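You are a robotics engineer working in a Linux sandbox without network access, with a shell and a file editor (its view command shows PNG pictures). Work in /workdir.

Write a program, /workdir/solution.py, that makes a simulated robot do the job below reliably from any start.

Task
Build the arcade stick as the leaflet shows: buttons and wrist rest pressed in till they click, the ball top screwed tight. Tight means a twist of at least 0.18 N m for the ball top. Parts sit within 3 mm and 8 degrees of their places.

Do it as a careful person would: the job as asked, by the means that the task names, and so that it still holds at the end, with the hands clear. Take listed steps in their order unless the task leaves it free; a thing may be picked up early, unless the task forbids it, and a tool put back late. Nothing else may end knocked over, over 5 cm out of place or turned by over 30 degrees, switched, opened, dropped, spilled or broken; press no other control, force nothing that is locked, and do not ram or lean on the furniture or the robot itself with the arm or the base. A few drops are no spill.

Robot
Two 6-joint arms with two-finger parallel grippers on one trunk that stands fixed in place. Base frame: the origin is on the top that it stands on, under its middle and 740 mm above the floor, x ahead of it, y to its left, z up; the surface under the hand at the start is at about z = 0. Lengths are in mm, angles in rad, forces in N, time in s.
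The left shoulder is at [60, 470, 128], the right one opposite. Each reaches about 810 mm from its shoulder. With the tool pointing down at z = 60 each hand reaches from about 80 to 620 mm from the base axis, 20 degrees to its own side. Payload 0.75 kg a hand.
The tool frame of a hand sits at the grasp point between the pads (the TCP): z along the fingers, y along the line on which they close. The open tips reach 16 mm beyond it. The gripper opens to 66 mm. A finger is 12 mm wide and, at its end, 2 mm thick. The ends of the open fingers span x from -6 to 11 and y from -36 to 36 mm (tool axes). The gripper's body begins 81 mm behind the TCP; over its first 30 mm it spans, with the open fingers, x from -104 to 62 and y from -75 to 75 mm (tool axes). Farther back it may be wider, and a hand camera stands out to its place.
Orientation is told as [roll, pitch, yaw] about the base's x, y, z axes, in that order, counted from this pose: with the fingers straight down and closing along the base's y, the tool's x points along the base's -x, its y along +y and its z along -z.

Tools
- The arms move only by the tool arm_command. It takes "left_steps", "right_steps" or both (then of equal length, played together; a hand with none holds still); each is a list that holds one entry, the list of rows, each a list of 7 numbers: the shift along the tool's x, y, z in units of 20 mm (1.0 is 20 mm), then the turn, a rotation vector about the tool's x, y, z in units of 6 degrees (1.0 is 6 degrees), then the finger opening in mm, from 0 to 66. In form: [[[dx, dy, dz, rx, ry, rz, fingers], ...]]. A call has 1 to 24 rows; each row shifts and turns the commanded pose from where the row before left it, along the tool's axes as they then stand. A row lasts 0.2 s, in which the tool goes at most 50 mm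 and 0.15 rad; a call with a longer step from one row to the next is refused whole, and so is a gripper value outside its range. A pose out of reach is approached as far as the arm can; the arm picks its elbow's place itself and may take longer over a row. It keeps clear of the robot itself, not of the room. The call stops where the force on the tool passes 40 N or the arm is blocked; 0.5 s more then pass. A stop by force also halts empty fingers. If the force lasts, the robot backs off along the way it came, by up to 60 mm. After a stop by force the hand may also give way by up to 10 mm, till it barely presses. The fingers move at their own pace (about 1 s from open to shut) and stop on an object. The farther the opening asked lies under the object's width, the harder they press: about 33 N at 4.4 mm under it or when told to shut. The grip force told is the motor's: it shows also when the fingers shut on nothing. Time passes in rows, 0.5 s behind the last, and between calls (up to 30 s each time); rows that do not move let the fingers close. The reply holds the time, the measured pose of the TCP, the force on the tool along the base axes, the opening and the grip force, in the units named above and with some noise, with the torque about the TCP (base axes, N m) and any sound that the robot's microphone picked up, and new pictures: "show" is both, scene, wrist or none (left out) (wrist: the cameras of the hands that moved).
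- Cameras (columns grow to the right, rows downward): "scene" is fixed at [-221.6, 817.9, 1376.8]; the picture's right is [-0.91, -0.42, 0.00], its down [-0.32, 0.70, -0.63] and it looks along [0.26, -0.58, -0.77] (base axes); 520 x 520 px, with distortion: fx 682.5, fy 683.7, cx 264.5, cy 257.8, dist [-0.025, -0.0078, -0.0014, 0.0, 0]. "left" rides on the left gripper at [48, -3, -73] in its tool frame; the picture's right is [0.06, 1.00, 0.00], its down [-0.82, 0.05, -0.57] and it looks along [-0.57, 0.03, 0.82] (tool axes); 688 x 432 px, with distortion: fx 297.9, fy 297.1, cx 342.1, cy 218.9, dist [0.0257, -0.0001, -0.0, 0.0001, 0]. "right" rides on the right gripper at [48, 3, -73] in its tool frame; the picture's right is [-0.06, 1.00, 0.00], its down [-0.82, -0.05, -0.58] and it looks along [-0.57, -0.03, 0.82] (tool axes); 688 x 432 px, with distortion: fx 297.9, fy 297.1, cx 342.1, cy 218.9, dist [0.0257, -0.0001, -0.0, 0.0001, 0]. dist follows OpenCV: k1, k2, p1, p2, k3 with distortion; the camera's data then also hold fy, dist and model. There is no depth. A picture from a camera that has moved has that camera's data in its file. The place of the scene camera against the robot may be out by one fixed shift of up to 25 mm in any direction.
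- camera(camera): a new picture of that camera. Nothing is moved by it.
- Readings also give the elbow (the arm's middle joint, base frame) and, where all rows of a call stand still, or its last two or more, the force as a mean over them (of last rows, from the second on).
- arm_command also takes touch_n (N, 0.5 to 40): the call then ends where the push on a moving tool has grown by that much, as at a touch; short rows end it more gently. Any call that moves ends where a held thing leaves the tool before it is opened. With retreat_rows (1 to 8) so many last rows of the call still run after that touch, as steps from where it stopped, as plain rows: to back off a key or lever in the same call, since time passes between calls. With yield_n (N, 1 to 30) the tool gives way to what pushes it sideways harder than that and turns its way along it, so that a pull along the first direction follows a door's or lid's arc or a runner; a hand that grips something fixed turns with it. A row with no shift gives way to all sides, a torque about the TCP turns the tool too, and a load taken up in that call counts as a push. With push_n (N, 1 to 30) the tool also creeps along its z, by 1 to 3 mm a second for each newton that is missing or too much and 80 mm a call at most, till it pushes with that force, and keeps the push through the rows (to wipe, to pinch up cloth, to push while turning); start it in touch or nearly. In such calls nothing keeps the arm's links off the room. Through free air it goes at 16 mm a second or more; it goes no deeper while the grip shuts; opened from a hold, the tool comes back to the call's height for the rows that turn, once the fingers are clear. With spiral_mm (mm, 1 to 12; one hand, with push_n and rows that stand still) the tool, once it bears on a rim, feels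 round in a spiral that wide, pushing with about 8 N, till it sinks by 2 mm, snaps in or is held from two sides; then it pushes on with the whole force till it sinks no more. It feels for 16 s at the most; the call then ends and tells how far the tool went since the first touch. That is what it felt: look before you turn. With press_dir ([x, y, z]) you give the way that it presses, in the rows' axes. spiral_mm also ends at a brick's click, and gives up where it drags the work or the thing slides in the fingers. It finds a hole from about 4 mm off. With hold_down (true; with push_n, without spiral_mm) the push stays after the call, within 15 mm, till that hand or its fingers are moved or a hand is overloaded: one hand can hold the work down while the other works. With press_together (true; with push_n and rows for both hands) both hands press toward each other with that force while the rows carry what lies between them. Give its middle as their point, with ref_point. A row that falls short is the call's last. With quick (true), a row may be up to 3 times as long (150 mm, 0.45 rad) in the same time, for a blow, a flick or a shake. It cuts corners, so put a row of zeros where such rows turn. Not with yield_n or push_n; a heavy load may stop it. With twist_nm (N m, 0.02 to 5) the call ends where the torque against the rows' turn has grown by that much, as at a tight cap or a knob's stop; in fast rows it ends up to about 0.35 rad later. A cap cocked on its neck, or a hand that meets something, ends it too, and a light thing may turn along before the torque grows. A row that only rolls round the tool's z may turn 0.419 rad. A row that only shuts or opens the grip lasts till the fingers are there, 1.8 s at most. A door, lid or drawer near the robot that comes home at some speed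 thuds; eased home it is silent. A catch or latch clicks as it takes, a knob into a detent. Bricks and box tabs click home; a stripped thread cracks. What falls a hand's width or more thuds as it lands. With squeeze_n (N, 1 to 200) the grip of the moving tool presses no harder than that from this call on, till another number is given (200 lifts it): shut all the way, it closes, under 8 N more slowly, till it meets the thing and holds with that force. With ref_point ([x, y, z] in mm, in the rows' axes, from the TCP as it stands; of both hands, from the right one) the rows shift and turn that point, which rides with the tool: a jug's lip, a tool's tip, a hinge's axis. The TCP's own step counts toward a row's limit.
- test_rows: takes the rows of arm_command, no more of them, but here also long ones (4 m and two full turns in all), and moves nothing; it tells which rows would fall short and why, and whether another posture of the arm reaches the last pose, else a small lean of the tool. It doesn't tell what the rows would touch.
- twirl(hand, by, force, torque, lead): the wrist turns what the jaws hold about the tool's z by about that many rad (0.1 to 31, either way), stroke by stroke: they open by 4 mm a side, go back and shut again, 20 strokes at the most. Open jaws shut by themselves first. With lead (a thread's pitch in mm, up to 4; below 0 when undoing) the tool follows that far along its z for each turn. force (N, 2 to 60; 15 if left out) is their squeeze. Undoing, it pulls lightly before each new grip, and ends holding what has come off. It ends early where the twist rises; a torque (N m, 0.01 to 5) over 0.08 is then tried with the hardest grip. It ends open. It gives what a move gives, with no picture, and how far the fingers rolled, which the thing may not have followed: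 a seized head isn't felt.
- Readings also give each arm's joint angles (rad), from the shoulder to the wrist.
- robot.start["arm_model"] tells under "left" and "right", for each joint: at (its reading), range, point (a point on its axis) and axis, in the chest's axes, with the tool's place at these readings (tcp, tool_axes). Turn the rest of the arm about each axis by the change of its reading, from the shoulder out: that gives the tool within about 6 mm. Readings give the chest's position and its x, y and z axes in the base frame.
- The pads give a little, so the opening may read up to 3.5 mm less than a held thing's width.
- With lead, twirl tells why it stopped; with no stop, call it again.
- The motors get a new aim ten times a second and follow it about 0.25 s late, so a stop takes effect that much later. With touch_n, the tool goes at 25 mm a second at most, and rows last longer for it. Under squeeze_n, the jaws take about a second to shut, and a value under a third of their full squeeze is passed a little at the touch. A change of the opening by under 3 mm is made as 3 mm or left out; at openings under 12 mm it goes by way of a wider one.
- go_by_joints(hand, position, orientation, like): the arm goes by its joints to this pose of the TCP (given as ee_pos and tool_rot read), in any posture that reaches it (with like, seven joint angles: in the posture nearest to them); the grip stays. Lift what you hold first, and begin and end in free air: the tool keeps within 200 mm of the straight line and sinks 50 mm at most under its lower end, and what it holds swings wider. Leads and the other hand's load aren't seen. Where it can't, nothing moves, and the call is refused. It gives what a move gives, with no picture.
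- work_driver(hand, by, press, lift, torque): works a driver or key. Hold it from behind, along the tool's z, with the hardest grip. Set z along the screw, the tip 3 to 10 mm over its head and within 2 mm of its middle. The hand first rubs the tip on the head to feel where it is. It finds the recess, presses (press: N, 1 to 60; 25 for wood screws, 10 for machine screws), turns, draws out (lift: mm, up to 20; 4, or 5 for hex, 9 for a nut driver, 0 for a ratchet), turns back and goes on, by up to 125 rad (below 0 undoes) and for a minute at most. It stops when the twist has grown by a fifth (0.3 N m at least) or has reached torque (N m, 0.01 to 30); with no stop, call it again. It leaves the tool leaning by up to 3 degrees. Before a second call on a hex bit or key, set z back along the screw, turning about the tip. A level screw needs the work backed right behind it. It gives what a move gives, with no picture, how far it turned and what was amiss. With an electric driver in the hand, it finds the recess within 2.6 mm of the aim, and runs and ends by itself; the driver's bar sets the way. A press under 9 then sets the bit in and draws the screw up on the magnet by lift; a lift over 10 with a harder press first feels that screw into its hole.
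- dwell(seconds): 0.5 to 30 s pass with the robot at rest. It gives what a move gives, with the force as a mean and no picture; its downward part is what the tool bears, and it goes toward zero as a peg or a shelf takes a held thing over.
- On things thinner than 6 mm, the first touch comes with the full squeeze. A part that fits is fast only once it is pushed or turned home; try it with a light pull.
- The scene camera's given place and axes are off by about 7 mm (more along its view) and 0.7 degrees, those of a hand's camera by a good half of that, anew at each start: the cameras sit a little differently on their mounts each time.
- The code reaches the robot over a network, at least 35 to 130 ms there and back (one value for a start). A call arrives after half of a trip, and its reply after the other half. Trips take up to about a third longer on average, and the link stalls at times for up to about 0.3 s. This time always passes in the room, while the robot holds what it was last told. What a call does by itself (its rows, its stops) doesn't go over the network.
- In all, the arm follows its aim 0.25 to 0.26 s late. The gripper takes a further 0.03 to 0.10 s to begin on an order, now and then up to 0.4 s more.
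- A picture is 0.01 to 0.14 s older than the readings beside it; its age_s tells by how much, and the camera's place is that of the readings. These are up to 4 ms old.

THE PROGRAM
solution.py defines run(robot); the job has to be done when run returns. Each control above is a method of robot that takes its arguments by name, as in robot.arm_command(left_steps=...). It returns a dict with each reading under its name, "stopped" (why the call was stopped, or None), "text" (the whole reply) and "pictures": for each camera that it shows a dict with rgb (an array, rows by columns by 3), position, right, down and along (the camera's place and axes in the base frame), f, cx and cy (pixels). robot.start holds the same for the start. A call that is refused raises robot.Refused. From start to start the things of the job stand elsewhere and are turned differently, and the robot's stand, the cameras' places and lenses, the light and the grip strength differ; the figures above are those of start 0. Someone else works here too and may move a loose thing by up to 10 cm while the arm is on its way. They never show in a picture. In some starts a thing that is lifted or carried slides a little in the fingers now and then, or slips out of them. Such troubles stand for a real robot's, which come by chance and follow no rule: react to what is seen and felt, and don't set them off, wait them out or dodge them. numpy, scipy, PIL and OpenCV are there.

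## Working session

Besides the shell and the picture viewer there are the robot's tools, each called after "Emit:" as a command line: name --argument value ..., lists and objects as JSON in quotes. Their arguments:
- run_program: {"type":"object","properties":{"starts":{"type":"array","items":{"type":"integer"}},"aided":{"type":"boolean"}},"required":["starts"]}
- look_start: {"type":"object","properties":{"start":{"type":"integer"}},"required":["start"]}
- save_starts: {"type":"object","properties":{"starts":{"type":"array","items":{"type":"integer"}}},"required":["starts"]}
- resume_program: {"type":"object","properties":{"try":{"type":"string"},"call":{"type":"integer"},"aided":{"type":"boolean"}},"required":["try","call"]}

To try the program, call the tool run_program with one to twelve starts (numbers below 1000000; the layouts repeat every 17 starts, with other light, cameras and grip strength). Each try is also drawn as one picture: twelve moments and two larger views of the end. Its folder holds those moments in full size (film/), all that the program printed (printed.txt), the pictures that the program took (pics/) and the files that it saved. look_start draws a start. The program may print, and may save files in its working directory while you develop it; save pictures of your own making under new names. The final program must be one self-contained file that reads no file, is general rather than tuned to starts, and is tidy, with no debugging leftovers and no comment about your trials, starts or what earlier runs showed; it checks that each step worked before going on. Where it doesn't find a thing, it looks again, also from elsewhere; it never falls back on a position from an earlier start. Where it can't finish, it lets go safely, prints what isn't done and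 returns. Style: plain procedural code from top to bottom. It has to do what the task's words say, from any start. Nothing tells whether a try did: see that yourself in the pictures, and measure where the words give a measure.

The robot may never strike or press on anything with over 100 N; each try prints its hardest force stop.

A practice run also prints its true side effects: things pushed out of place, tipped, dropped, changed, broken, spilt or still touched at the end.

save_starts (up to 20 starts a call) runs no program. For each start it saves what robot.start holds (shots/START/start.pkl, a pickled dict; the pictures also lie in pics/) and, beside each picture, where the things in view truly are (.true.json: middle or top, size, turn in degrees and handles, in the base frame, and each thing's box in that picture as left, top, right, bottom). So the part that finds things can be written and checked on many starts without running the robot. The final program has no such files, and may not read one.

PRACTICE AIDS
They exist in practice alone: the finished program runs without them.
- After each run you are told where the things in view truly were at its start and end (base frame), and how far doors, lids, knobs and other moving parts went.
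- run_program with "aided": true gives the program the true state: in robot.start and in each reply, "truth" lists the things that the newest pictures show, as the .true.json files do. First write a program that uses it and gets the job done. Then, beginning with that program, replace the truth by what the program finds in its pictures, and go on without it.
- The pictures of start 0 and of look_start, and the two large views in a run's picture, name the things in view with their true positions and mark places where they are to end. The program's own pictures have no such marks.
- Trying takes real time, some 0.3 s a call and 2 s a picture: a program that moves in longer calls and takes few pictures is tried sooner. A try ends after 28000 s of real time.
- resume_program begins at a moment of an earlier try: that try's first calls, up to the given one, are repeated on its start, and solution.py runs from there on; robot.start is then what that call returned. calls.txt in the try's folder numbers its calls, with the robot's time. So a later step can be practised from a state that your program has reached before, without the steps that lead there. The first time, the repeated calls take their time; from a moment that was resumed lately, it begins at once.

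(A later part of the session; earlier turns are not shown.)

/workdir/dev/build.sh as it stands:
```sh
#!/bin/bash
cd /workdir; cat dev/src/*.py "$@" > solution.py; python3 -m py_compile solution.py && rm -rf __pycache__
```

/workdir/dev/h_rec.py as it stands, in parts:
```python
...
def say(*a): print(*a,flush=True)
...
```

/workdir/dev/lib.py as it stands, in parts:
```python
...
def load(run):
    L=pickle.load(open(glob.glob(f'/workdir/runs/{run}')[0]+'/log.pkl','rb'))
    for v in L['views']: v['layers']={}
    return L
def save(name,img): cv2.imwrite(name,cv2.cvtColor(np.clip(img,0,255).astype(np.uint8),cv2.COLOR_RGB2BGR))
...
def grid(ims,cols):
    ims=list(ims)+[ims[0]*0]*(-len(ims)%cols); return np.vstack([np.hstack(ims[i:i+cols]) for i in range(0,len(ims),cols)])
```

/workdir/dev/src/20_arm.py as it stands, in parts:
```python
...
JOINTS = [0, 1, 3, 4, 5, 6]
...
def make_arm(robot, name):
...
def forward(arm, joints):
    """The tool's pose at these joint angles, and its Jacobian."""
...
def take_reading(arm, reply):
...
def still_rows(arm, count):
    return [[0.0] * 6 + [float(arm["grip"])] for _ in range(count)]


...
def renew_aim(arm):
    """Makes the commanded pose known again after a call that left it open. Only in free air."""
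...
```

```bash
cd /workdir && cat >> dev/lib.py <<'EOF'
def moves(L,a,b):
    for m in L['moves']:
        if a<=m['call']<=b:
            arm=L['arms'][m['arm']]; t=forward(arm,m['q1']+arm['offsets'])[0]; s=''
            if m['goal'] is not None: g=forward(arm,m['goal']+arm['offsets'])[0]; s=f"miss{(t-g)[:3,3]} dq{(m['q1']-m['goal'])*1000} mv{((m['q1']-m['q0'])*1000).round()}"
            print(m['call'],m['arm'][0],'/'.join(m['by'][-3:]),m['ok'],'A'*m['adrift'],t[:3,3],'F',m['F'],s)
EOF
python3 - <<'EOF'
exec(open('/workdir/dev/lib.py').read())
L=load('024_start7')
moves(L,43,52); print(); moves(L,585,594); print(); moves(L,627,682)
L=load('024_start2'); print(); moves(L,324,333); print(); moves(L,404,411)
EOF
```

```text
43 r g/pick/move True  [268.6  81.1  66.3] F [1.6 3.5 1.1] miss[ 0.8 -1.1 -0.2] dq[-3.3  0.8 -1.2  4.2  5.1 -5. ] mv[ -1.  -2.  20.   9. -15.  -1.]
44 r g/pick/move True  [269.7  84.8  28.1] F [-0.3 -1.9  1.1] miss[ 0.6 -2.2 -5.7] dq[-1.2  5.7  7.1 -3.1 -2.  -0.8] mv[  3.  52.  29.  -7. -75.   4.]
45 r pick/settle/move True  [269.2  87.7  25.6] F [-2.1 -5.8 -0.2] miss[-0.1 -0.3 -1.3] dq[ 0.8  5.3 -6.3 -2.6  6.9 -0.7] mv[  2.  11. -12.   1.  -4.   0.]
46 r pick/settle/move True  [269.7  88.9  26.4] F [ 1.1  1.5 -0.6] miss[ 0.4  0.9 -0.5] dq[ 0.8  4.3 -6.5 -2.6  1.   5.2] mv[-0. -1. -0.  0. -6.  6.]
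47 r pick/settle/move True  [269.3  88.1  23.8] F [2.6 6.5 0.3] miss[-0.   0.1 -3.1] dq[ 0.4  6.2 -1.7 -0.9 -1.4  4.3] mv[-0.  2.  5.  2. -2. -1.]
48 r pick/settle/move True  [267.6  85.6  21.9] F [3.  8.3 0.2] miss[-1.8 -2.4 -4.9] dq[ 0.6  4.8  6.1  2.4  4.7 -1.6] mv[ 0. -1.  8.  3.  6. -6.]
49 r pick/settle/move True  [270.   89.   26.6] F [ 1.2  2.4 -2.5] miss[ 0.7  1.  -0.3] dq[-0.6  3.4 -5.3  0.5 -1.  -1. ] mv[ -1.  -1. -11.  -2.  -6.   1.]
50 r pick/settle/move True  [269.7  85.6  27. ] F [ 1.   3.4 -1.3] miss[ 0.3 -2.4  0.2] dq[-0.2 -1.9  2.1 -5.3  9.4  0.9] mv[ 0. -5.  7. -6. 10.  2.]
51 r pick/settle/move True  [270.7  89.9  29.5] F [-0.1 -3.7  0.2] miss[1.4 1.8 2.6] dq[-0.9 -2.7 -2.4 -0.4 -6.9 -0.9] mv[ -1.  -1.  -4.   5. -16.  -2.]
52 r pick/withdraw/move True  [267.3  82.9  67. ] F [ 0.4  0.7 -2.5] miss[-1.7 -0.5 -7. ] dq[ 1.3  9.4  4.8  3.5 -2.7  1.7] mv[  0. -54. -25.   3.  90.   2.]

585 r g/pick/move True  [ 459.2 -178.5   59.8] F [-0.3 -0.2  1.9] miss[-0.9 -1.1 -1.7] dq[-0.5  5.1 -2.8 -0.4  9.   1.2] mv[-0. 13. -1. -0. -1. -1.]
586 r g/pick/move True  [ 461.4 -177.1   30.8] F [0.9 0.  1.2] miss[1.4 0.4 2.3] dq[ -1.    5.  -17.3   0.2  17.9  -1.1] mv[ -0.  40.  32.   1. -78.  -2.]
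587 r pick/settle/move True  [ 460.8 -177.2   22.6] F [0.7 0.6 0.9] miss[0.7 0.3 1.1] dq[-0.2  3.1 -9.7 -0.3 10.   0.1] mv[  1.   8.  16.  -0. -26.   1.]
588 r pick/settle/move True  [ 460.3 -176.8   20.6] F [ 2.6  1.3 -0.4] miss[ 0.2  0.7 -0.9] dq[ 1.8  3.8 -3.7 -2.3  0.9  2.9] mv[ 2.  1.  6. -2. -9.  3.]
589 r pick/settle/move True  [ 460.4 -177.2   20.4] F [ 2.7  3.  -0.7] miss[ 0.3  0.3 -1.1] dq[ 0.5  4.6 -4.4 -1.   2.5  1.1] mv[-1.  1. -1.  1.  2. -2.]
590 r pick/settle/move True  [ 459.9 -177.5   19.8] F [ 4.1  1.8 -0.5] miss[-0.2  0.  -1.7] dq[ 0.6  3.6 -0.4 -1.  -0.6  1.2] mv[ 0. -1.  4. -0. -3.  0.]
591 r pick/settle/move True  [ 459.4 -177.8   19.9] F [ 2.7  1.9 -0.1] miss[-0.7 -0.3 -1.6] dq[ 0.9  3.4 -0.4 -1.4  2.4  1.7] mv[ 0. -0.  0. -0.  3.  0.]
592 r pick/settle/move True  [ 459.4 -177.8   20.3] F [ 3.5  2.5 -1.4] miss[-0.7 -0.3 -1.2] dq[ 1.  -1.9  7.6 -1.9 -7.5  2. ] mv[  0.  -5.   8.  -0. -10.   0.]
593 r pick/settle/move True  [ 461.5 -176.    23.3] F [-5.  -3.1 -0.3] miss[1.4 1.5 1.8] dq[-1.8 -1.8 -3.   7.  -4.3 -4.4] mv[ -3.   0. -11.   9.   3.  -6.]
594 r pick/withdraw/move True  [ 460.4 -176.8   63.8] F [ 0.5  1.1 -2.5] miss[-1.1 -0.9 -4.5] dq[ 0.   6.3  4.8 -0.4 -1.9 -2.6] mv[  0. -48. -59.  -1. 116.  -2.]

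627 r g/press/set_grip True  [ 243.6 -146.   104.2] F [ 0.7  1.1 -1.8] 
628 r g/press/move True  [ 245. -144.   91.] F [0.7 0.2 2.5] miss[ 0.2  0.3 -0.2] dq[ 1.4  1.9 -1.9 -3.1  0.6  2.9] mv[  1.  26.  13.  -3. -37.   2.]
629 r press/settle/move True  [ 245.2 -143.6   83.9] F [-0.3 -0.1  1.4] miss[0.4 0.7 0.7] dq[ 1.   0.6 -3.4 -2.   1.7  4.3] mv[ -0.  10.  12.   1. -24.   1.]
630 r press/settle/move True  [ 244.8 -144.2   82.4] F [0.2 0.6 1.5] miss[-0.   0.1 -0.8] dq[ 1.7  1.7  0.7 -3.2 -1.7  5.4] mv[ 1.  1.  4. -1. -3.  1.]
631 r press/settle/move True  [ 243.9 -145.9   82.3] F [ 2.1  2.6 -2.2] miss[-0.9 -1.6 -0.9] dq[ -2.1   0.9   2.4   4.1   5.3 -11.3] mv[ -4.  -1.   2.   7.   7. -17.]
632 r press/settle/move True  [ 245.3 -144.    83.6] F [ 0.2 -0.3 -2.1] miss[0.5 0.3 0.4] dq[-1.3 -1.5  0.6  1.1 -3.  -5.4] mv[ 1. -2. -2. -3. -8.  6.]
633 r g/press/move True  [ 245.8 -143.1   81.1] F [-0.6 -1.8  6.1] miss[1.  1.2 1.9] dq[-0.7  0.3 -7.5 -0.   4.9  1.8] mv[ 1.  8. -1. -1. -5.  7.]
634 r g/press/move True  [ 245.9 -143.    80.6] F [-0.4 -0.8 17.2] miss[1.1 1.3 3.4] dq[-0.9 -6.3 -3.9  0.2 -0.1  1.5] mv[ -0.  -4.   7.   0. -11.  -0.]
635 r g/press/move True  [ 245.7 -142.7   80.8] F [ 0.2 -1.9 23. ] miss[0.9 1.6 5.6] dq[  2.2 -10.7  -6.   -4.6   3.8   4.8] mv[ 3. -1.  1. -5. -2.  3.]
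636 r g/press/move True  [ 245.8 -142.6   80.8] F [-0.2  0.1 23.5] miss[1.  1.7 7.6] dq[  1.3 -14.8  -7.7  -2.9   7.    1.2] mv[-1. -1.  2.  2. -3. -4.]
637 r g/press/move True  [ 245.8 -142.7   80.8] F [ 1.3  2.  28.2] miss[1.  1.6 9.6] dq[ -1.7 -21.   -6.5   3.    7.1  -4.4] mv[-3. -3.  4.  6. -6. -6.]
638 r g/press/move True  [ 245.7 -142.7   80.8] F [ 2.1  3.5 32.3] miss[ 0.9  1.6 11.6] dq[  0.2 -28.2  -4.   -0.4   5.2  -1. ] mv[ 2. -4.  6. -3. -8.  3.]
639 r g/press/move True  [ 245.8 -142.7   80.7] F [-0.1  1.4 39.3] miss[ 1.   1.6 13.5] dq[  0.1 -31.8  -6.   -0.8   9.5  -0.8] mv[-0. -1.  1. -0. -2.  0.]
640 r press/withdraw/move True  [ 244.1 -141.1  116.8] F [ 0.4 -0.1 -2.5] miss[-1.7  1.7  1. ] dq[ 4.7  0.9 -4.8  2.7  4.   8.1] mv[  5. -45. -70.   2. 115.  10.]
641 r g/travel/move True  [ 245.3 -147.7  119. ] F [-0.3  1.4 -2.2] miss[ 0.9 -0.1 -0. ] dq[-2.2  1.1 -1.4 -0.1  0.2 -3.9] mv[ -3.  -5.  -1. -16.  28. 793.]
643 r g/press/set_grip True  [ 245.5 -147.2  119.6] F [ 0.4  0.6 -2. ] 
644 r g/press/move True  [ 248.5 -145.7   90.3] F [0.8 0.3 1.4] miss[ 1.6  0.1 -0.6] dq[-2.8  6.  -5.9 -1.4  4.3 -1.7] mv[ -3.  48.  40.  -3. -83.  -2.]
645 r press/settle/move True  [ 247.  -145.4   83.5] F [0.8 0.8 1.4] miss[0.1 0.3 0.6] dq[ 0.1  1.2 -3.8  0.2  4.5  0.7] mv[  3.   7.  16.   2. -25.   2.]
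646 r g/press/move True  [ 246.8 -145.8   80.5] F [ 0.6 -0.8  9.7] miss[-0.1 -0.1  1.6] dq[ 0.  -1.6 -3.6  0.2  7.1  0.7] mv[ -0.   3.   7.  -0. -10.  -0.]
647 r g/press/move True  [ 246.8 -145.9   80.4] F [ 0.2 -1.5 16.5] miss[-0.1 -0.2  3.5] dq[  0.8 -11.1   2.5  -1.8  -0.4   2.5] mv[  1.  -7.   9.  -2. -14.   2.]
648 r g/press/move True  [ 246.8 -145.8   80.4] F [-1.1 -2.7 15.8] miss[-0.1 -0.1  5.5] dq[  1.  -13.9  -1.1  -1.8   6.    2.6] mv[ 0.  0. -0.  0.  0.  0.]
649 r g/press/move True  [ 247.  -145.7   80.4] F [-1.7 -5.7 22.3] miss[0.1 0.  7.5] dq[ -0.3 -17.3  -3.9   0.1  10.7   0.6] mv[-1. -0.  0.  2. -2. -2.]
650 r g/press/move True  [ 247.1 -145.5   80.4] F [-1.7 -4.6 24.7] miss[0.2 0.2 9.5] dq[ -1.3 -22.4  -4.2   2.2  11.5  -1.4] mv[-1. -2.  3.  2. -5. -2.]
651 r g/press/move True  [ 247.2 -145.4   80.4] F [-0.3 -3.7 28.6] miss[ 0.3  0.3 11.5] dq[ -1.4 -30.   -1.1   2.2   7.8  -1.4] mv[ -0.  -4.   6.  -0. -10.  -0.]
652 r g/press/move True  [ 247.3 -145.    80.7] F [-1.2 -3.8 34.1] miss[ 0.4  0.7 13.8] dq[  1.3 -35.4  -2.1  -2.8   9.2   3.6] mv[ 3. -2.  2. -5. -5.  5.]
653 r press/withdraw/move True  [ 246.9 -145.   116.5] F [-0.1  0.4 -3.2] miss[-0.4  0.1  0.7] dq[ 0.2 -2.8  1.1  1.9 -0.8 -3.3] mv[  0. -49. -64.   2. 111.  -4.]
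654 r g/make_fast/set_grip True  [ 247.8 -143.9  118.4] F [ 0.4  0.6 -2. ] 
656 r g/press/set_grip True  [ 247.9 -144.   118.9] F [ 0.4  1.  -1. ] 
657 r g/press/move True  [ 246.4 -146.7   89.7] F [0.7 0.7 2. ] miss[-0.1 -0.8 -1.4] dq[ 0.4 -0.4  5.9 -2.8 -5.9  2.3] mv[  1.  28.  69.  -3. -97.   3.]
658 r press/settle/move True  [ 247.  -146.    82.5] F [0.  0.  1.6] miss[ 0.6 -0.1 -0.6] dq[ 1.   1.6  0.2 -5.1 -1.8  4.2] mv[  1.  14.   8.  -2. -21.   2.]
659 r press/settle/move True  [ 245.5 -145.9   83.7] F [ 2.2  2.8 -1.4] miss[-0.9  0.   0.6] dq[ 0.2 -2.2  0.9  4.3  1.3 -0.1] mv[-1. -4.  1.  9.  3. -4.]
660 r press/settle/move True  [ 246.4 -145.4   83.2] F [-1.6 -3.  -0.1] miss[-0.   0.5  0.1] dq[-0.1  0.8 -1.4  2.   0.1 -5.3] mv[-0.  3. -2. -2. -1. -5.]
661 r g/press/move True  [ 248.  -144.6   81. ] F [-0.4 -0.5  6.3] miss[1.6 1.2 1.9] dq[-0.2  0.  -7.  -3.9  2.5 -2.5] mv[ -0.   5.   1.  -6. -10.   3.]
662 r g/press/move True  [ 248.1 -144.7   80.9] F [ 0.7  0.  13.2] miss[1.7 1.1 3.8] dq[-3.4 -4.9 -7.3  2.2  4.4 -3.7] mv[-3. -2.  3.  6. -5. -1.]
663 r g/press/move True  [ 248.1 -144.8   80.9] F [-0.8 -1.9 22.6] miss[1.7 1.1 5.8] dq[ -1.  -13.3  -3.   -3.1  -0.7   3.3] mv[  2.  -5.   8.  -5. -11.   7.]
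664 r g/press/move True  [ 248.1 -144.8   80.9] F [ 0.8 -2.8 22.9] miss[1.7 1.1 7.8] dq[ -1.5 -18.9  -2.6  -2.    0.2   2.2] mv[-1. -3.  4.  1. -5. -1.]
665 r g/press/move True  [ 248.2 -144.7   80.8] F [-0.3 -3.3 27.5] miss[1.8 1.2 9.7] dq[ -4.5 -24.1  -2.6   4.2   1.   -5.8] mv[-3. -2.  3.  6. -6. -8.]
666 r g/press/move True  [ 248.2 -144.5   80.8] F [ 0.8 -3.2 32.1] miss[ 1.8  1.4 11.7] dq[ -3.9 -27.9  -4.9   3.6   5.1  -5. ] mv[ 1. -1.  1. -1. -2.  1.]
667 r g/press/move False  [ 247.7 -143.5   81.9] F [ 0.  -0.9 -0.4] miss[ 1.3  2.4 14.9] dq[ -1.6 -37.   -3.7   4.    2.6  -2. ] mv[ 2. -6.  4.  0. -9.  3.]
668 r press/withdraw/move True A [ 248.2 -142.5  121.8] F [ 0.7 -0.2 -2.5] miss[0.4 1.  4.8] dq[ 2.9 -7.  -7.7 -5.3  6.7  3.2] mv[  3. -54. -73.  -6. 119.   4.]
670 r g/travel/move True  [ 244.5 -147.5  117.9] F [-2.8 -2.8 -1.5] miss[ 0.2  0.1 -1.1] dq[ 0.6  0.2  3.7 -1.8 -6.5  6.5] mv[  1.  35. -34.   0.  84.  10.]
672 r g/press/set_grip True  [ 244.6 -147.4  117.6] F [-1.2 -2.2 -0.5] 
673 r g/press/move True  [ 246.7 -144.8   91.5] F [-0.1  0.   2.9] miss[0.2 0.4 0.1] dq[-0.   0.  -0.4  0.2 -1.8 -1.6] mv[ -1.  37.  44.  -0. -89.  -0.]
674 r press/settle/move True  [ 245.9 -145.4   83. ] F [0.3 0.2 1.6] miss[-0.6 -0.2 -0.4] dq[ 1.1  2.1 -1.4  0.1  4.4  6.7] mv[  1.  13.  13.  -0. -19.   8.]
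675 r g/press/move True  [ 246.  -145.1   80. ] F [0.3 0.  3.8] miss[-0.5  0.1  0.6] dq[ 1.6  0.4 -2.7 -0.7  5.5 -2.3] mv[  1.   4.   5.  -1. -12.  -9.]
676 r g/press/move True  [ 246.1 -144.9   79.7] F [-2.5 -3.2 15.7] miss[-0.4  0.3  2.3] dq[ 1.6 -3.3 -3.9 -0.4  7.2 -0.5] mv[-0. -1.  2.  0. -5.  2.]
677 r g/press/move True  [ 246.1 -145.2   79.7] F [-1.7 -1.8 15.9] miss[-0.4 -0.   4.3] dq[ -0.5 -14.3   3.8   2.9  -1.7  -4. ] mv[ -2.  -8.  11.   3. -15.  -3.]
678 r g/press/move True  [ 246.1 -145.2   79.7] F [-3.  -1.5 17.8] miss[-0.4 -0.   6.3] dq[ -1.8 -16.5  -0.6   5.7   6.3  -5.5] mv[-1.  1. -1.  3.  2. -2.]
679 r g/press/move True  [ 246.1 -145.1   79.6] F [-3.3 -3.8 22.9] miss[-0.4  0.1  8.2] dq[  3.5 -22.   -0.   -5.    6.5   5.7] mv[  5.  -2.   4. -11.  -6.  11.]
680 r g/press/move True  [ 246.1 -145.1   79.6] F [-3.1 -6.4 22.4] miss[-0.4  0.1 10.2] dq[  2.1 -24.3  -4.3  -2.3  14.5   2. ] mv[-1.  1. -1.  3.  2. -4.]
681 r g/press/move True  [ 245.6 -145.7   78.7] F [-3.6 -4.8 30.9] miss[-0.9 -0.5 11.3] dq[  1.5 -28.6  -2.4  -0.1  16.5   0.4] mv[-1. -1.  5.  2. -4. -2.]
682 r press/withdraw/move True  [ 246.7 -145.9  114.2] F [ 0.5 -0.6 -0.9] miss[ 1.1 -0.2  0.5] dq[-4.4  1.9 -4.4  3.2  4.8 -9.3] mv[ -4. -45. -69.   3. 116. -10.]

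324 r g/pick/move True  [449.7 -18.8  60.9] F [0.5 1.2 1.6] miss[-1.2  0.1 -3.7] dq[ 0.6  1.8  8.7  3.6 -8.2 -4.5] mv[ -2.  11.   8.   7. -18. -14.]
325 r g/pick/move True  [456.7 -11.7  33. ] F [-4.  -5.4  1. ] miss[-1.2  0.3 -0. ] dq[ 1.2  1.  -2.8  2.1  6.1  1.5] mv[ -1.  71. -38.  -2. -32.   6.]
326 r pick/settle/move True  [459.9  -9.9  26.6] F [-3.1 -4.5  0.3] miss[0.5 0.6 0.3] dq[ 0.4  0.8 -1.9 -1.4 -2.1  0.2] mv[ -1.  16.  -7.  -4. -17.  -1.]
327 r pick/settle/move True  [460.2 -10.   26.5] F [0.5 1.1 0. ] miss[0.8 0.5 0.1] dq[ 0.3  1.7 -3.  -3.  -1.7 -0.8] mv[-0.  1. -1. -2.  0. -1.]
328 r pick/settle/move True  [457.7 -12.1  25.1] F [1.9 2.5 0.3] miss[-1.6 -1.6 -1.2] dq[-1.5  1.6 -1.5  6.6 12.9 -2.3] mv[-2. -0.  2. 10. 15. -1.]
329 r pick/settle/move True  [460.4 -10.3  26.2] F [ 2.5  2.8 -1.2] miss[ 1.1  0.2 -0.1] dq[ 0.8  1.  -0.6 -6.8 -4.2  4.5] mv[  2.  -1.   1. -13. -17.   7.]
330 r pick/settle/move True  [460.  -10.6  25.8] F [ 4.4  4.9 -0.4] miss[ 0.6 -0.1 -0.5] dq[ 1.  -0.6  4.  -6.9 -7.   4.8] mv[ 0. -2.  5. -0. -3.  0.]
331 r pick/settle/move True  [458.6 -10.2  28.3] F [-1.8 -2.4 -3. ] miss[-0.8  0.3  2. ] dq[ 0.3 -0.8 -5.8  3.7  9.7  2.4] mv[ -1.  -0. -10.  11.  17.  -2.]
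332 r pick/settle/move True  [458.1 -10.8  22.7] F [ 0.1 -0.9  0.6] miss[-1.2 -0.2 -3.6] dq[  0.2  -0.6  13.5   3.3 -13.4  -7.1] mv[ -0.   0.  19.  -0. -23.  -9.]
333 r pick/withdraw/move True  [448.9 -19.5  62.8] F [ 4.4  5.1 -1.1] miss[ 0.2  0.7 -3. ] dq[ 1.5  8.  -5.2 -3.4  0.6 -1.3] mv[  3. -92.  33.  -3.  62.  -1.]

404 r g/press/set_grip True  [ 257.6 -159.3  104.9] F [ 1.1  1.9 -1.3] 
405 r g/press/move True  [ 258.8 -158.6   91.5] F [0.5 1.2 1.5] miss[0.4 0.1 0.5] dq[-0.5  0.  -1.9 -0.4  1.5 -5.1] mv[ -2.  23.  17.  -0. -38.  -4.]
406 r press/settle/move True  [ 259.  -158.7   83.5] F [0.6 0.8 0.6] miss[0.5 0.  0.6] dq[-0.7 -1.  -0.8 -0.9 -0.1  3.4] mv[ -0.  10.  15.  -0. -27.   9.]
407 r g/press/move True  [ 258.6 -159.5   79.5] F [-0.4 -1.1  4.5] miss[ 0.1 -0.8  0.5] dq[-0.9  0.3 -2.4 -0.9  6.9  3. ] mv[-0.  7.  5. -0. -6. -0.]
408 r g/press/move True  [ 258.5 -159.4   79.3] F [-0.5 -1.9 13.1] miss[ 0.1 -0.7  2.4] dq[-1.1 -5.4 -1.5 -0.2  6.4  0.4] mv[-0. -3.  4.  1. -7. -3.]
409 r g/press/move True  [ 258.5 -159.3   79.2] F [-2.4 -5.2 17.9] miss[ 0.1 -0.6  4.3] dq[-0.9 -8.1 -4.9 -0.2 12.5  0.6] mv[ 0.  0. -0. -0. -0.  0.]
410 r g/press/move True  [ 258.2 -159.7   77.7] F [-2.7 -5.  28.9] miss[-0.2 -0.9  4.8] dq[ -1.1 -10.9  -2.9   0.5  12.5  -2. ] mv[-0.  0.  5.  1. -6. -3.]
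411 r press/withdraw/move True  [ 257.2 -158.9  112.9] F [ 0.3 -0.4 -3.7] miss[-1.   0.8  0.2] dq[ 2.4  4.5 -6.6  2.1  9.4 -3. ] mv[  2. -43. -71.   2. 121.  -3.]
```

```bash
cd /workdir && python3 - <<'EOF'
exec(open('/workdir/dev/lib.py').read())
L=load('024_start7')
for n in range(70,78):
    v=L['views'][n]; print(n,[(t['name'],t['centre'],t['yaw'],t['tilt']) for t in v['truth'] if 'rest' in t['name'] or 'case' in t['name']])
save('/tmp/a.png',grid([L['views'][n]['picture']['rgb'] for n in (72,73,74,76)],2))
for r in('024_start7','024_start2'):
    L=load(r); M=[m for m in L['moves'] if m['arm']=='right']
    for m in M[::len(M)//8]: print(m['call'],(m['lead']*1000).round().astype(int).tolist())
EOF
```

```text
70 [('arcade stick case', [310.0, -150.0, 44.0], -90.0, 0), ('wrist rest', [459.0, -185.0, 8.0], -92.0, 0)]
71 [('arcade stick case', [310.0, -150.0, 44.0], -90.0, 0), ('wrist rest', [459.0, -185.0, 8.0], -92.0, 0)]
72 [('arcade stick case', [310.0, -150.0, 44.0], -90.0, 0), ('wrist rest', [246.0, -150.0, 77.0], 90.0, 1)]
73 [('arcade stick case', [310.0, -150.0, 44.0], -90.0, 0), ('wrist rest', [244.0, -152.0, 57.0], 90.0, 1)]
74 [('arcade stick case', [310.0, -150.0, 44.0], -90.0, 0), ('wrist rest', [244.0, -153.0, 56.0], 90.0, 1)]
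75 [('arcade stick case', [310.0, -150.0, 44.0], -90.0, 0), ('wrist rest', [244.0, -153.0, 56.0], 90.0, 1)]
76 [('arcade stick case', [310.0, -150.0, 44.0], -90.0, 0), ('wrist rest', [244.0, -150.0, 55.0], 90.0, 0)]
77 [('arcade stick case', [310.0, -150.0, 44.0], -90.0, 0), ('wrist rest', [244.0, -150.0, 54.0], 90.0, 0)]
4 [[-2, -20, -15, -3, -3, 0], [2, -3, -1, 2, 4, 5]]
155 [[-3, -29, -12, 1, -4, -6], [-1, -7, 0, 3, -1, -3]]
274 [[-3, -26, -13, 1, -3, -4], [0, -5, -1, 3, 0, -2]]
372 [[-5, -16, -9, -3, -6, -7], [-2, 6, 2, -1, -3, -4]]
474 [[2, -15, -11, -3, -8, 2], [4, 4, 2, -1, -5, 4]]
571 [[0, -25, -16, 1, 1, 0], [2, -7, -4, 3, 3, 2]]
666 [[1, -26, -14, -2, -2, 3], [3, -3, 0, 0, 3, 5]]
762 [[-1, -30, -10, -1, -8, 2], [1, -8, -2, 1, -5, 4]]
863 [[-3, -32, -9, 2, -1, -4], [0, -7, 0, 4, 1, -1]]
4 [[-2, -20, -15, -3, -3, 0], [2, -3, -1, 2, 4, 5]]
110 [[0, -32, -11, 0, 0, -6], [3, -8, 0, 4, 2, -3]]
186 [[-1, -25, -12, -3, -2, -4], [1, -4, -1, -1, 3, -2]]
262 [[0, -25, -14, 2, -1, -4], [2, -4, -3, 4, 3, -1]]
337 [[1, -27, -17, -2, 0, -1], [3, -4, -7, 1, 2, 1]]
411 [[1, -25, -9, 2, -5, -2], [3, -2, 2, 4, -2, 2]]
489 [[1, -23, -18, 0, 2, 2], [3, -2, -8, 2, 4, 5]]
571 [[-2, -25, -16, 4, 4, -3], [1, -3, -5, 6, 6, 1]]
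642 [[-2, -24, -13, 4, -7, -1], [0, 0, -4, 6, -4, 1]]
```

View /tmp/a.png

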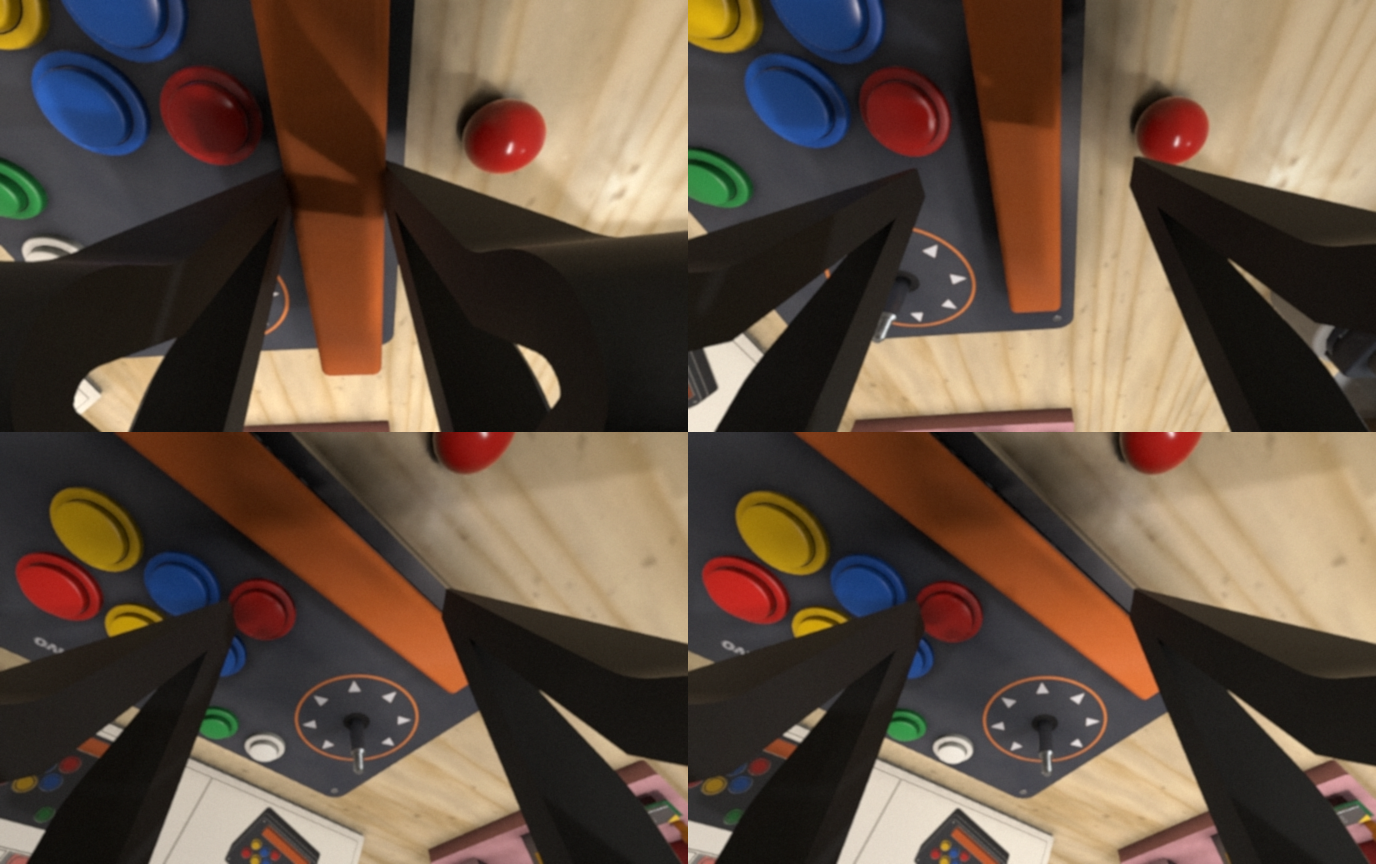

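```bash
cd /workdir && cat > dev/t8.py <<'EOF'
exec(open('/workdir/dev/lib.py').read())
np.set_printoptions(precision=2)
D=[]
for r in('024_start7','024_start2'):
    L=load(r); M=[m for m in L['moves'] if m['arm']=='right' and m['ok'] and not m['adrift'] and m['goal'] is not None and abs(m['F'][2])<4 and not m['o']]
    D.append(M)
for j in range(6):
    print('joint',j)
    for lo,hi in((0,.5),(.5,3),(3,8),(8,20),(20,60),(60,3000)):
        s=''
        for sg in(1,-1):
            x=np.array([(m['aim']-m['q1'])[j]*1e3 for M in D for m in M if lo<=sg*(m['q1']-m['q0'])[j]*1e3<hi])
            if len(x): s+=f" {'+' if sg>0 else '-'} n{len(x):3d} {x.mean():6.1f} sd{x.std():4.1f} |"
        print('  ',lo,hi,s)
    ac=[]
    for M in D:
        x=[((m['aim']-m['q1'])[j]*1e3,np.sign((m['q1']-m['q0'])[j]),m['call']) for m in M if abs((m['q1']-m['q0'])[j])>0.003]
        x=np.array(x); e=x[:,0].copy()
        for sg in(1,-1): e[x[:,1]==sg]-=e[x[:,1]==sg].mean()
        ac.append([np.corrcoef(e[k:],e[:-k])[0,1] for k in(1,2,3,5,10)])
    print('   autocorr',np.array(ac))
EOF
python3 dev/t8.py
```

```text
joint 0
   0 0.5  + n113    0.5 sd 2.7 | - n114   -0.1 sd 2.8 |
   0.5 3  + n208    1.0 sd 2.6 | - n196   -0.8 sd 2.6 |
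   3 8  + n 69    0.8 sd 2.8 | - n 78   -1.3 sd 2.6 |
   8 20  + n 20    1.8 sd 2.2 | - n 10    0.5 sd 3.9 |
   20 60  + n  4    0.8 sd 4.7 | - n  6    0.9 sd 4.6 |
   60 3000  + n 43    1.0 sd 2.7 | - n 46   -1.7 sd 4.3 |
   autocorr [[ 0.18  0.04 -0.05  0.18 -0.  ]
 [ 0.12  0.08  0.01  0.05 -0.01]]
joint 1
   0 0.5  + n 51  -11.3 sd12.7 | - n 45  -18.1 sd13.6 |
   0.5 3  + n111   -8.4 sd11.1 | - n 93  -26.0 sd11.2 |
   3 8  + n125   -4.2 sd 4.9 | - n 66  -28.5 sd 7.2 |
   8 20  + n118   -3.5 sd 3.9 | - n 32  -25.2 sd 9.4 |
   20 60  + n 57   -2.6 sd 4.0 | - n 67  -29.2 sd 6.4 |
   60 3000  + n 54   -3.8 sd 5.4 | - n 88  -20.0 sd10.1 |
   autocorr [[0.52 0.33 0.29 0.24 0.28]
 [0.38 0.27 0.14 0.17 0.07]]
joint 2
   0 0.5  + n 30   -6.0 sd 9.0 | - n 30   -6.4 sd 8.4 |
   0.5 3  + n 86   -2.4 sd 7.6 | - n 94  -10.4 sd 7.2 |
   3 8  + n136   -0.6 sd 4.7 | - n 63  -11.5 sd 4.7 |
   8 20  + n155   -0.7 sd 4.6 | - n 38  -10.2 sd 5.1 |
   20 60  + n 47   -0.6 sd 5.8 | - n 60  -14.0 sd 5.5 |
   60 3000  + n 60   -1.0 sd 6.2 | - n108  -14.0 sd 8.0 |
   autocorr [[0.29 0.12 0.09 0.12 0.06]
 [0.27 0.35 0.22 0.31 0.29]]
joint 3
   0 0.5  + n 79    0.5 sd 3.6 | - n 89    0.8 sd 4.7 |
   0.5 3  + n170    1.2 sd 3.5 | - n175    0.1 sd 3.4 |
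   3 8  + n113    1.6 sd 3.1 | - n117    0.1 sd 2.9 |
   8 20  + n 52    0.3 sd 5.0 | - n 45    0.4 sd 4.0 |
   20 60  + n 10    0.7 sd 4.3 | - n 12    0.7 sd 4.4 |
   60 3000  + n 22    4.3 sd 2.9 | - n 23   -5.0 sd 3.6 |
   autocorr [[ 0.15  0.35  0.17  0.2   0.14]
 [ 0.03  0.04  0.02 -0.   -0.01]]
joint 4
   0 0.5  + n 20   -2.7 sd 6.3 | - n 27   -2.6 sd 4.3 |
   0.5 3  + n 57   -1.6 sd 5.2 | - n 75   -3.2 sd 4.8 |
   3 8  + n 64   -0.7 sd 4.2 | - n127   -3.7 sd 4.5 |
   8 20  + n 38   -2.1 sd 4.7 | - n149   -3.0 sd 4.8 |
   20 60  + n 13    2.1 sd 3.3 | - n101   -3.8 sd 5.1 |
   60 3000  + n154    0.8 sd 5.8 | - n 82   -3.8 sd 5.5 |
   autocorr [[0.41 0.3  0.23 0.24 0.21]
 [0.29 0.28 0.28 0.33 0.32]]
joint 5
   0 0.5  + n 55   -1.6 sd 6.3 | - n 54   -0.4 sd 5.2 |
   0.5 3  + n160   -0.2 sd 4.5 | - n138   -1.3 sd 5.2 |
   3 8  + n 96    0.6 sd 4.4 | - n104   -3.3 sd 4.1 |
   8 20  + n 67   -0.1 sd 4.3 | - n 80   -2.3 sd 4.2 |
   20 60  + n 19   -2.7 sd 6.7 | - n 10   -0.7 sd 6.0 |
   60 3000  + n 56    3.1 sd 5.4 | - n 60   -4.9 sd 5.9 |
   autocorr [[ 0.25  0.12  0.21  0.14  0.13]
 [ 0.09  0.15  0.04 -0.04 -0.14]]
```

```bash
cd /workdir && cat > dev/h_y.py <<'EOF'
def experiment(robot):
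    arm=make_arm(robot,'right'); np.set_printoptions(precision=4)
    renew_aim(arm)
    def show(r):
        take_reading(arm,r); rough=np.array(r['right_joint angles'])[JOINTS]
        say(r['right_ee_pos'],r['right_tool_rot'],rough,((arm['joints']-rough)*1000).round(1),(forward(arm,rough)[0]-arm['read'])[:3,3].round(2))
    for i in range(8): show(robot.dwell(seconds=0.5))
    for i in range(8): show(robot.arm_command(right_steps=[still_rows(arm,2)]))
    for i in range(4):
        r=robot.camera(camera='right'); p=r['pictures']['right']; say(p['position'],p['right'],p['along'],r.get('right_tool_rot'))
    for i in range(8): show(robot.arm_command(right_steps=[[[0,0,0.25,0,0,0,66]]+still_rows(arm,1)]))
EOF
dev/build.sh dev/h_rec.py dev/h_y.py
```

```text
(no output)
```

Emit:
run_program --starts '[3]' --aided true

```text
start 3: the program ran to its end; ended at 25 s after 29 calls; force stops 0; side effects: none; picture: runs/025_start3/film.png
truly, at the start (base frame, mm): arcade stick case middle [310.0, -150.0, 44.0], turned -90.0 degrees; lever sleeve middle [488.0, -171.0, 13.0], turned 124.0 degrees; dust disc middle [312.0, -372.0, 28.0], turned -110.0 degrees; arcade button middle [448.0, 20.0, 12.0], turned -73.0 degrees; arcade button middle [154.0, -133.0, 12.0], turned -10.0 degrees; arcade button middle [160.0, -19.0, 12.0], turned -60.0 degrees; arcade button middle [346.0, 39.0, 12.0], turned -177.0 degrees; arcade button middle [295.0, 115.0, 12.0], turned 42.0 degrees; arcade button middle [377.0, 109.0, 12.0], turned 118.0 degrees; menu button middle [439.0, -54.0, 12.0], turned 1.0 degrees; menu button middle [146.0, 138.0, 12.0], turned -163.0 degrees; wrist rest middle [459.0, -252.0, 8.0], turned -95.0 degrees; ball top middle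 [433.0, -196.0, 17.0], turned -111.0 degrees; solid state drive middle [325.0, 232.0, 54.0], turned -90.0 degrees; solid state drive middle [325.0, 275.0, 54.0], turned -90.0 degrees; peg holder middle [312.0, -372.0, 17.0], turned -110.0 degrees
truly, at the end (base frame, mm): arcade stick case middle [310.0, -150.0, 44.0], turned -90.0 degrees; lever sleeve middle [488.0, -171.0, 13.0], turned 124.0 degrees; dust disc middle [312.0, -372.0, 28.0], turned -110.0 degrees; arcade button middle [448.0, 20.0, 12.0], turned -73.0 degrees; arcade button middle [154.0, -133.0, 12.0], turned -10.0 degrees; arcade button middle [160.0, -19.0, 12.0], turned -60.0 degrees; arcade button middle [346.0, 39.0, 12.0], turned -177.0 degrees; arcade button middle [295.0, 115.0, 12.0], turned 42.0 degrees; arcade button middle [377.0, 109.0, 12.0], turned 118.0 degrees; menu button middle [439.0, -54.0, 12.0], turned 1.0 degrees; menu button middle [146.0, 138.0, 12.0], turned -163.0 degrees; wrist rest middle [459.0, -252.0, 8.0], turned -95.0 degrees; ball top middle [433.0, -196.0, 17.0], turned -111.0 degrees; solid state drive middle [325.0, 232.0, 54.0], turned -90.0 degrees; peg holder middle [312.0, -372.0, 17.0], turned -110.0 degrees; solid state drive middle [325.0, 275.0, 54.0], turned -90.0 degrees
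340.9, -239.3, 231.6] [-0.007, 0.012, 0.005] [0.686 0.023 1.532 0.003 1.602 0.681] [ 0.6 -0.7  0.7 -0.3 -0.9 -0.2] [ 0.11 -0.09 -0.06]
[341.0, -239.2, 231.7] [-0.007, 0.012, 0.005] [0.686 0.023 1.531 0.003 1.602 0.681] [ 0.6 -0.3  0.8 -0.3 -0.5 -0.2] [ 0.17 -0.07  0.14]
[341.0, -239.2, 231.7] [-0.007, 0.012, 0.005] [0.686 0.023 1.531 0.003 1.602 0.681] [ 0.6 -0.3  0.8 -0.3 -0.5 -0.2] [ 0.17 -0.07  0.14]
[341.0, -239.2, 231.7] [-0.007, 0.012, 0.005] [0.686 0.023 1.531 0.003 1.602 0.681] [ 0.6 -0.3  0.8 -0.3 -0.5 -0.2] [ 0.17 -0.07  0.14]
[341.0, -239.2, 231.8] [-0.007, 0.012, 0.005] [0.686 0.023 1.531 0.003 1.602 0.681] [ 0.6 -0.3  0.4 -0.3 -0.2 -0.2] [ 0.17 -0.07  0.04]
[341.0, -239.2, 231.8] [-0.007, 0.012, 0.005] [0.686 0.023 1.531 0.003 1.602 0.681] [ 0.6 -0.3  0.4 -0.3 -0.2 -0.2] [ 0.17 -0.07  0.04]
[341.0, -239.2, 231.8] [-0.007, 0.012, 0.005] [0.686 0.023 1.531 0.003 1.602 0.681] [ 0.6 -0.3  0.4 -0.3 -0.2 -0.2] [ 0.17 -0.07  0.04]
[341.0, -239.2, 231.8] [-0.007, 0.012, 0.005] [0.686 0.023 1.531 0.003 1.602 0.681] [ 0.6 -0.3  0.4 -0.3 -0.2 -0.2] [ 0.17 -0.07  0.04]
[ 293.6 -236.6  305.4] [ 0.0543  0.9985 -0.0072] [ 0.5639 -0.0366 -0.8251] None
[ 293.6 -236.6  305.4] [ 0.0543  0.9985 -0.0072] [ 0.5639 -0.0366 -0.8251] None
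[ 293.6 -236.6  305.4] [ 0.0543  0.9985 -0.0072] [ 0.5639 -0.0366 -0.8251] None
[ 293.6 -236.6  305.4] [ 0.0543  0.9985 -0.0072] [ 0.5639 -0.0366 -0.8251] None
[341.7, -238.7, 229.3] [-0.004, 0.009, 0.005] [0.686 0.023 1.539 0.003 1.59  0.681] [ 0.2 -0.3  0.8  0.1 -0.7 -0.6] [ 0.11 -0.04  0.13]
[341.1, -238.9, 223.2] [-0.007, 0.012, 0.005] [0.686 0.023 1.56  0.003 1.573 0.681] [ 1.1  0.6 -0.9 -0.3  0.4  0.2] [ 0.08 -0.36 -0.06]
[341.3, -239.0, 218.4] [-0.005, 0.011, 0.005] [0.686 0.023 1.576 0.003 1.555 0.681] [ 0.  -0.2 -0.   0.6  0.2 -0.9] [ 0.12 -0.07 -0.07]
[340.9, -239.4, 213.4] [-0.007, 0.012, 0.005] [0.686 0.023 1.592 0.003 1.539 0.681] [ 0.4 -0.1  0.6 -0.3  1.5 -0.6] [0.38 0.22 0.13]
[340.7, -239.5, 208.2] [-0.005, 0.01, 0.005] [0.686 0.023 1.609 0.003 1.522 0.681] [ 0.3 -1.7  2.9 -0.  -2.  -0.6] [0.37 0.15 0.24]
[341.1, -239.3, 205.0] [-0.004, 0.009, 0.005] [0.686 0.023 1.621 0.003 1.508 0.681] [-0.  -0.5  0.1  0.1  0.2 -1. ] [ 0.1   0.05 -0.16]
[341.1, -238.7, 200.2] [-0.002, 0.007, 0.005] [0.686 0.023 1.637 0.003 1.489 0.681] [ 1.1  0.2 -0.7  0.4  0.5  0. ] [ 0.26 -0.41 -0.15]
[340.4, -239.6, 195.0] [-0.003, 0.009, 0.005] [0.686 0.023 1.653 0.003 1.473 0.681] [ 0.1 -0.4  1.4  0.9  1.2 -1.1] [0.6  0.19 0.27]
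end 29 25.4 10
```

```bash
cd /workdir && cat runs/025_start3/printed.txt
```

```text
[340.9, -239.6, 231.2] [-0.007, 0.014, 0.005] [0.686 0.023 1.534 0.003 1.6   0.681] [-0.7 -0.4 -0.4  0.9  1.4 -1.5] [ 0.12  0.21 -0.26]
[340.9, -239.5, 231.3] [-0.007, 0.014, 0.005] [0.686 0.023 1.534 0.003 1.6   0.681] [-0.5 -0.1 -1.   0.9  1.7 -1.3] [ 0.12  0.11 -0.36]
[340.9, -239.5, 231.4] [-0.007, 0.012, 0.005] [0.686 0.023 1.532 0.003 1.6   0.681] [ 0.2 -1.2  1.9 -0.3  0.3 -0.6] [0.42 0.36 0.13]
[341.0, -239.5, 231.5] [-0.007, 0.012, 0.005] [0.686 0.023 1.532 0.003 1.6   0.681] [-0.  -0.9  1.2 -0.3  0.7 -0.8] [0.32 0.36 0.03]
[340.9, -239.3, 231.4] [-0.007, 0.012, 0.005] [0.686 0.023 1.532 0.003 1.602 0.681] [ 0.6 -0.8  1.4 -0.3 -1.6 -0.2] [ 0.11 -0.09  0.14]
[340.9, -239.3, 231.5] [-0.007, 0.012, 0.005] [0.686 0.023 1.532 0.003 1.602 0.681] [ 0.6 -0.8  1.  -0.3 -1.3 -0.2] [ 0.11 -0.09  0.04]
[340.9, -239.3, 231.5] [-0.007, 0.012, 0.005] [0.686 0.023 1.532 0.003 1.602 0.681] [ 0.6 -0.8  1.  -0.3 -1.3 -0.2] [ 0.11 -0.09  0.04]
[340.9, -239.3, 231.6] [-0.007, 0.012, 0.005] [0.686 0.023 1.532 0.003 1.602 0.681] [ 0.6 -0.7  0.7 -0.3 -0.9 -0.2] [ 0.11 -0.09 -0.06]
[340.9, -239.3, 231.6] [-0.007, 0.012, 0.005] [0.686 0.023 1.532 0.003 1.602 0.681] [ 0.6 -0.7  0.7 -0.3 -0.9 -0.2] [ 0.11 -0.09 -0.06]
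[341.0, -239.2, 231.7] [-0.007, 0.012, 0.005] [0.686 0.023 1.531 0.003 1.602 0.681] [ 0.6 -0.3  0.8 -0.3 -0.5 -0.2] [ 0.17 -0.07  0.14]
[341.0, -239.2, 231.7] [-0.007, 0.012, 0.005] [0.686 0.023 1.531 0.003 1.602 0.681] [ 0.6 -0.3  0.8 -0.3 -0.5 -0.2] [ 0.17 -0.07  0.14]
[341.0, -239.2, 231.7] [-0.007, 0.012, 0.005] [0.686 0.023 1.531 0.003 1.602 0.681] [ 0.6 -0.3  0.8 -0.3 -0.5 -0.2] [ 0.17 -0.07  0.14]
[341.0, -239.2, 231.8] [-0.007, 0.012, 0.005] [0.686 0.023 1.531 0.003 1.602 0.681] [ 0.6 -0.3  0.4 -0.3 -0.2 -0.2] [ 0.17 -0.07  0.04]
[341.0, -239.2, 231.8] [-0.007, 0.012, 0.005] [0.686 0.023 1.531 0.003 1.602 0.681] [ 0.6 -0.3  0.4 -0.3 -0.2 -0.2] [ 0.17 -0.07  0.04]
[341.0, -239.2, 231.8] [-0.007, 0.012, 0.005] [0.686 0.023 1.531 0.003 1.602 0.681] [ 0.6 -0.3  0.4 -0.3 -0.2 -0.2] [ 0.17 -0.07  0.04]
[341.0, -239.2, 231.8] [-0.007, 0.012, 0.005] [0.686 0.023 1.531 0.003 1.602 0.681] [ 0.6 -0.3  0.4 -0.3 -0.2 -0.2] [ 0.17 -0.07  0.04]
[ 293.6 -236.6  305.4] [ 0.0543  0.9985 -0.0072] [ 0.5639 -0.0366 -0.8251] None
[ 293.6 -236.6  305.4] [ 0.0543  0.9985 -0.0072] [ 0.5639 -0.0366 -0.8251] None
[ 293.6 -236.6  305.4] [ 0.0543  0.9985 -0.0072] [ 0.5639 -0.0366 -0.8251] None
[ 293.6 -236.6  305.4] [ 0.0543  0.9985 -0.0072] [ 0.5639 -0.0366 -0.8251] None
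[341.7, -238.7, 229.3] [-0.004, 0.009, 0.005] [0.686 0.023 1.539 0.003 1.59  0.681] [ 0.2 -0.3  0.8  0.1 -0.7 -0.6] [ 0.11 -0.04  0.13]
[341.1, -238.9, 223.2] [-0.007, 0.012, 0.005] [0.686 0.023 1.56  0.003 1.573 0.681] [ 1.1  0.6 -0.9 -0.3  0.4  0.2] [ 0.08 -0.36 -0.06]
[341.3, -239.0, 218.4] [-0.005, 0.011, 0.005] [0.686 0.023 1.576 0.003 1.555 0.681] [ 0.  -0.2 -0.   0.6  0.2 -0.9] [ 0.12 -0.07 -0.07]
[340.9, -239.4, 213.4] [-0.007, 0.012, 0.005] [0.686 0.023 1.592 0.003 1.539 0.681] [ 0.4 -0.1  0.6 -0.3  1.5 -0.6] [0.38 0.22 0.13]
[340.7, -239.5, 208.2] [-0.005, 0.01, 0.005] [0.686 0.023 1.609 0.003 1.522 0.681] [ 0.3 -1.7  2.9 -0.  -2.  -0.6] [0.37 0.15 0.24]
[341.1, -239.3, 205.0] [-0.004, 0.009, 0.005] [0.686 0.023 1.621 0.003 1.508 0.681] [-0.  -0.5  0.1  0.1  0.2 -1. ] [ 0.1   0.05 -0.16]
[341.1, -238.7, 200.2] [-0.002, 0.007, 0.005] [0.686 0.023 1.637 0.003 1.489 0.681] [ 1.1  0.2 -0.7  0.4  0.5  0. ] [ 0.26 -0.41 -0.15]
[340.4, -239.6, 195.0] [-0.003, 0.009, 0.005] [0.686 0.023 1.653 0.003 1.473 0.681] [ 0.1 -0.4  1.4  0.9  1.2 -1.1] [0.6  0.19 0.27]
end 29 25.4 10
```

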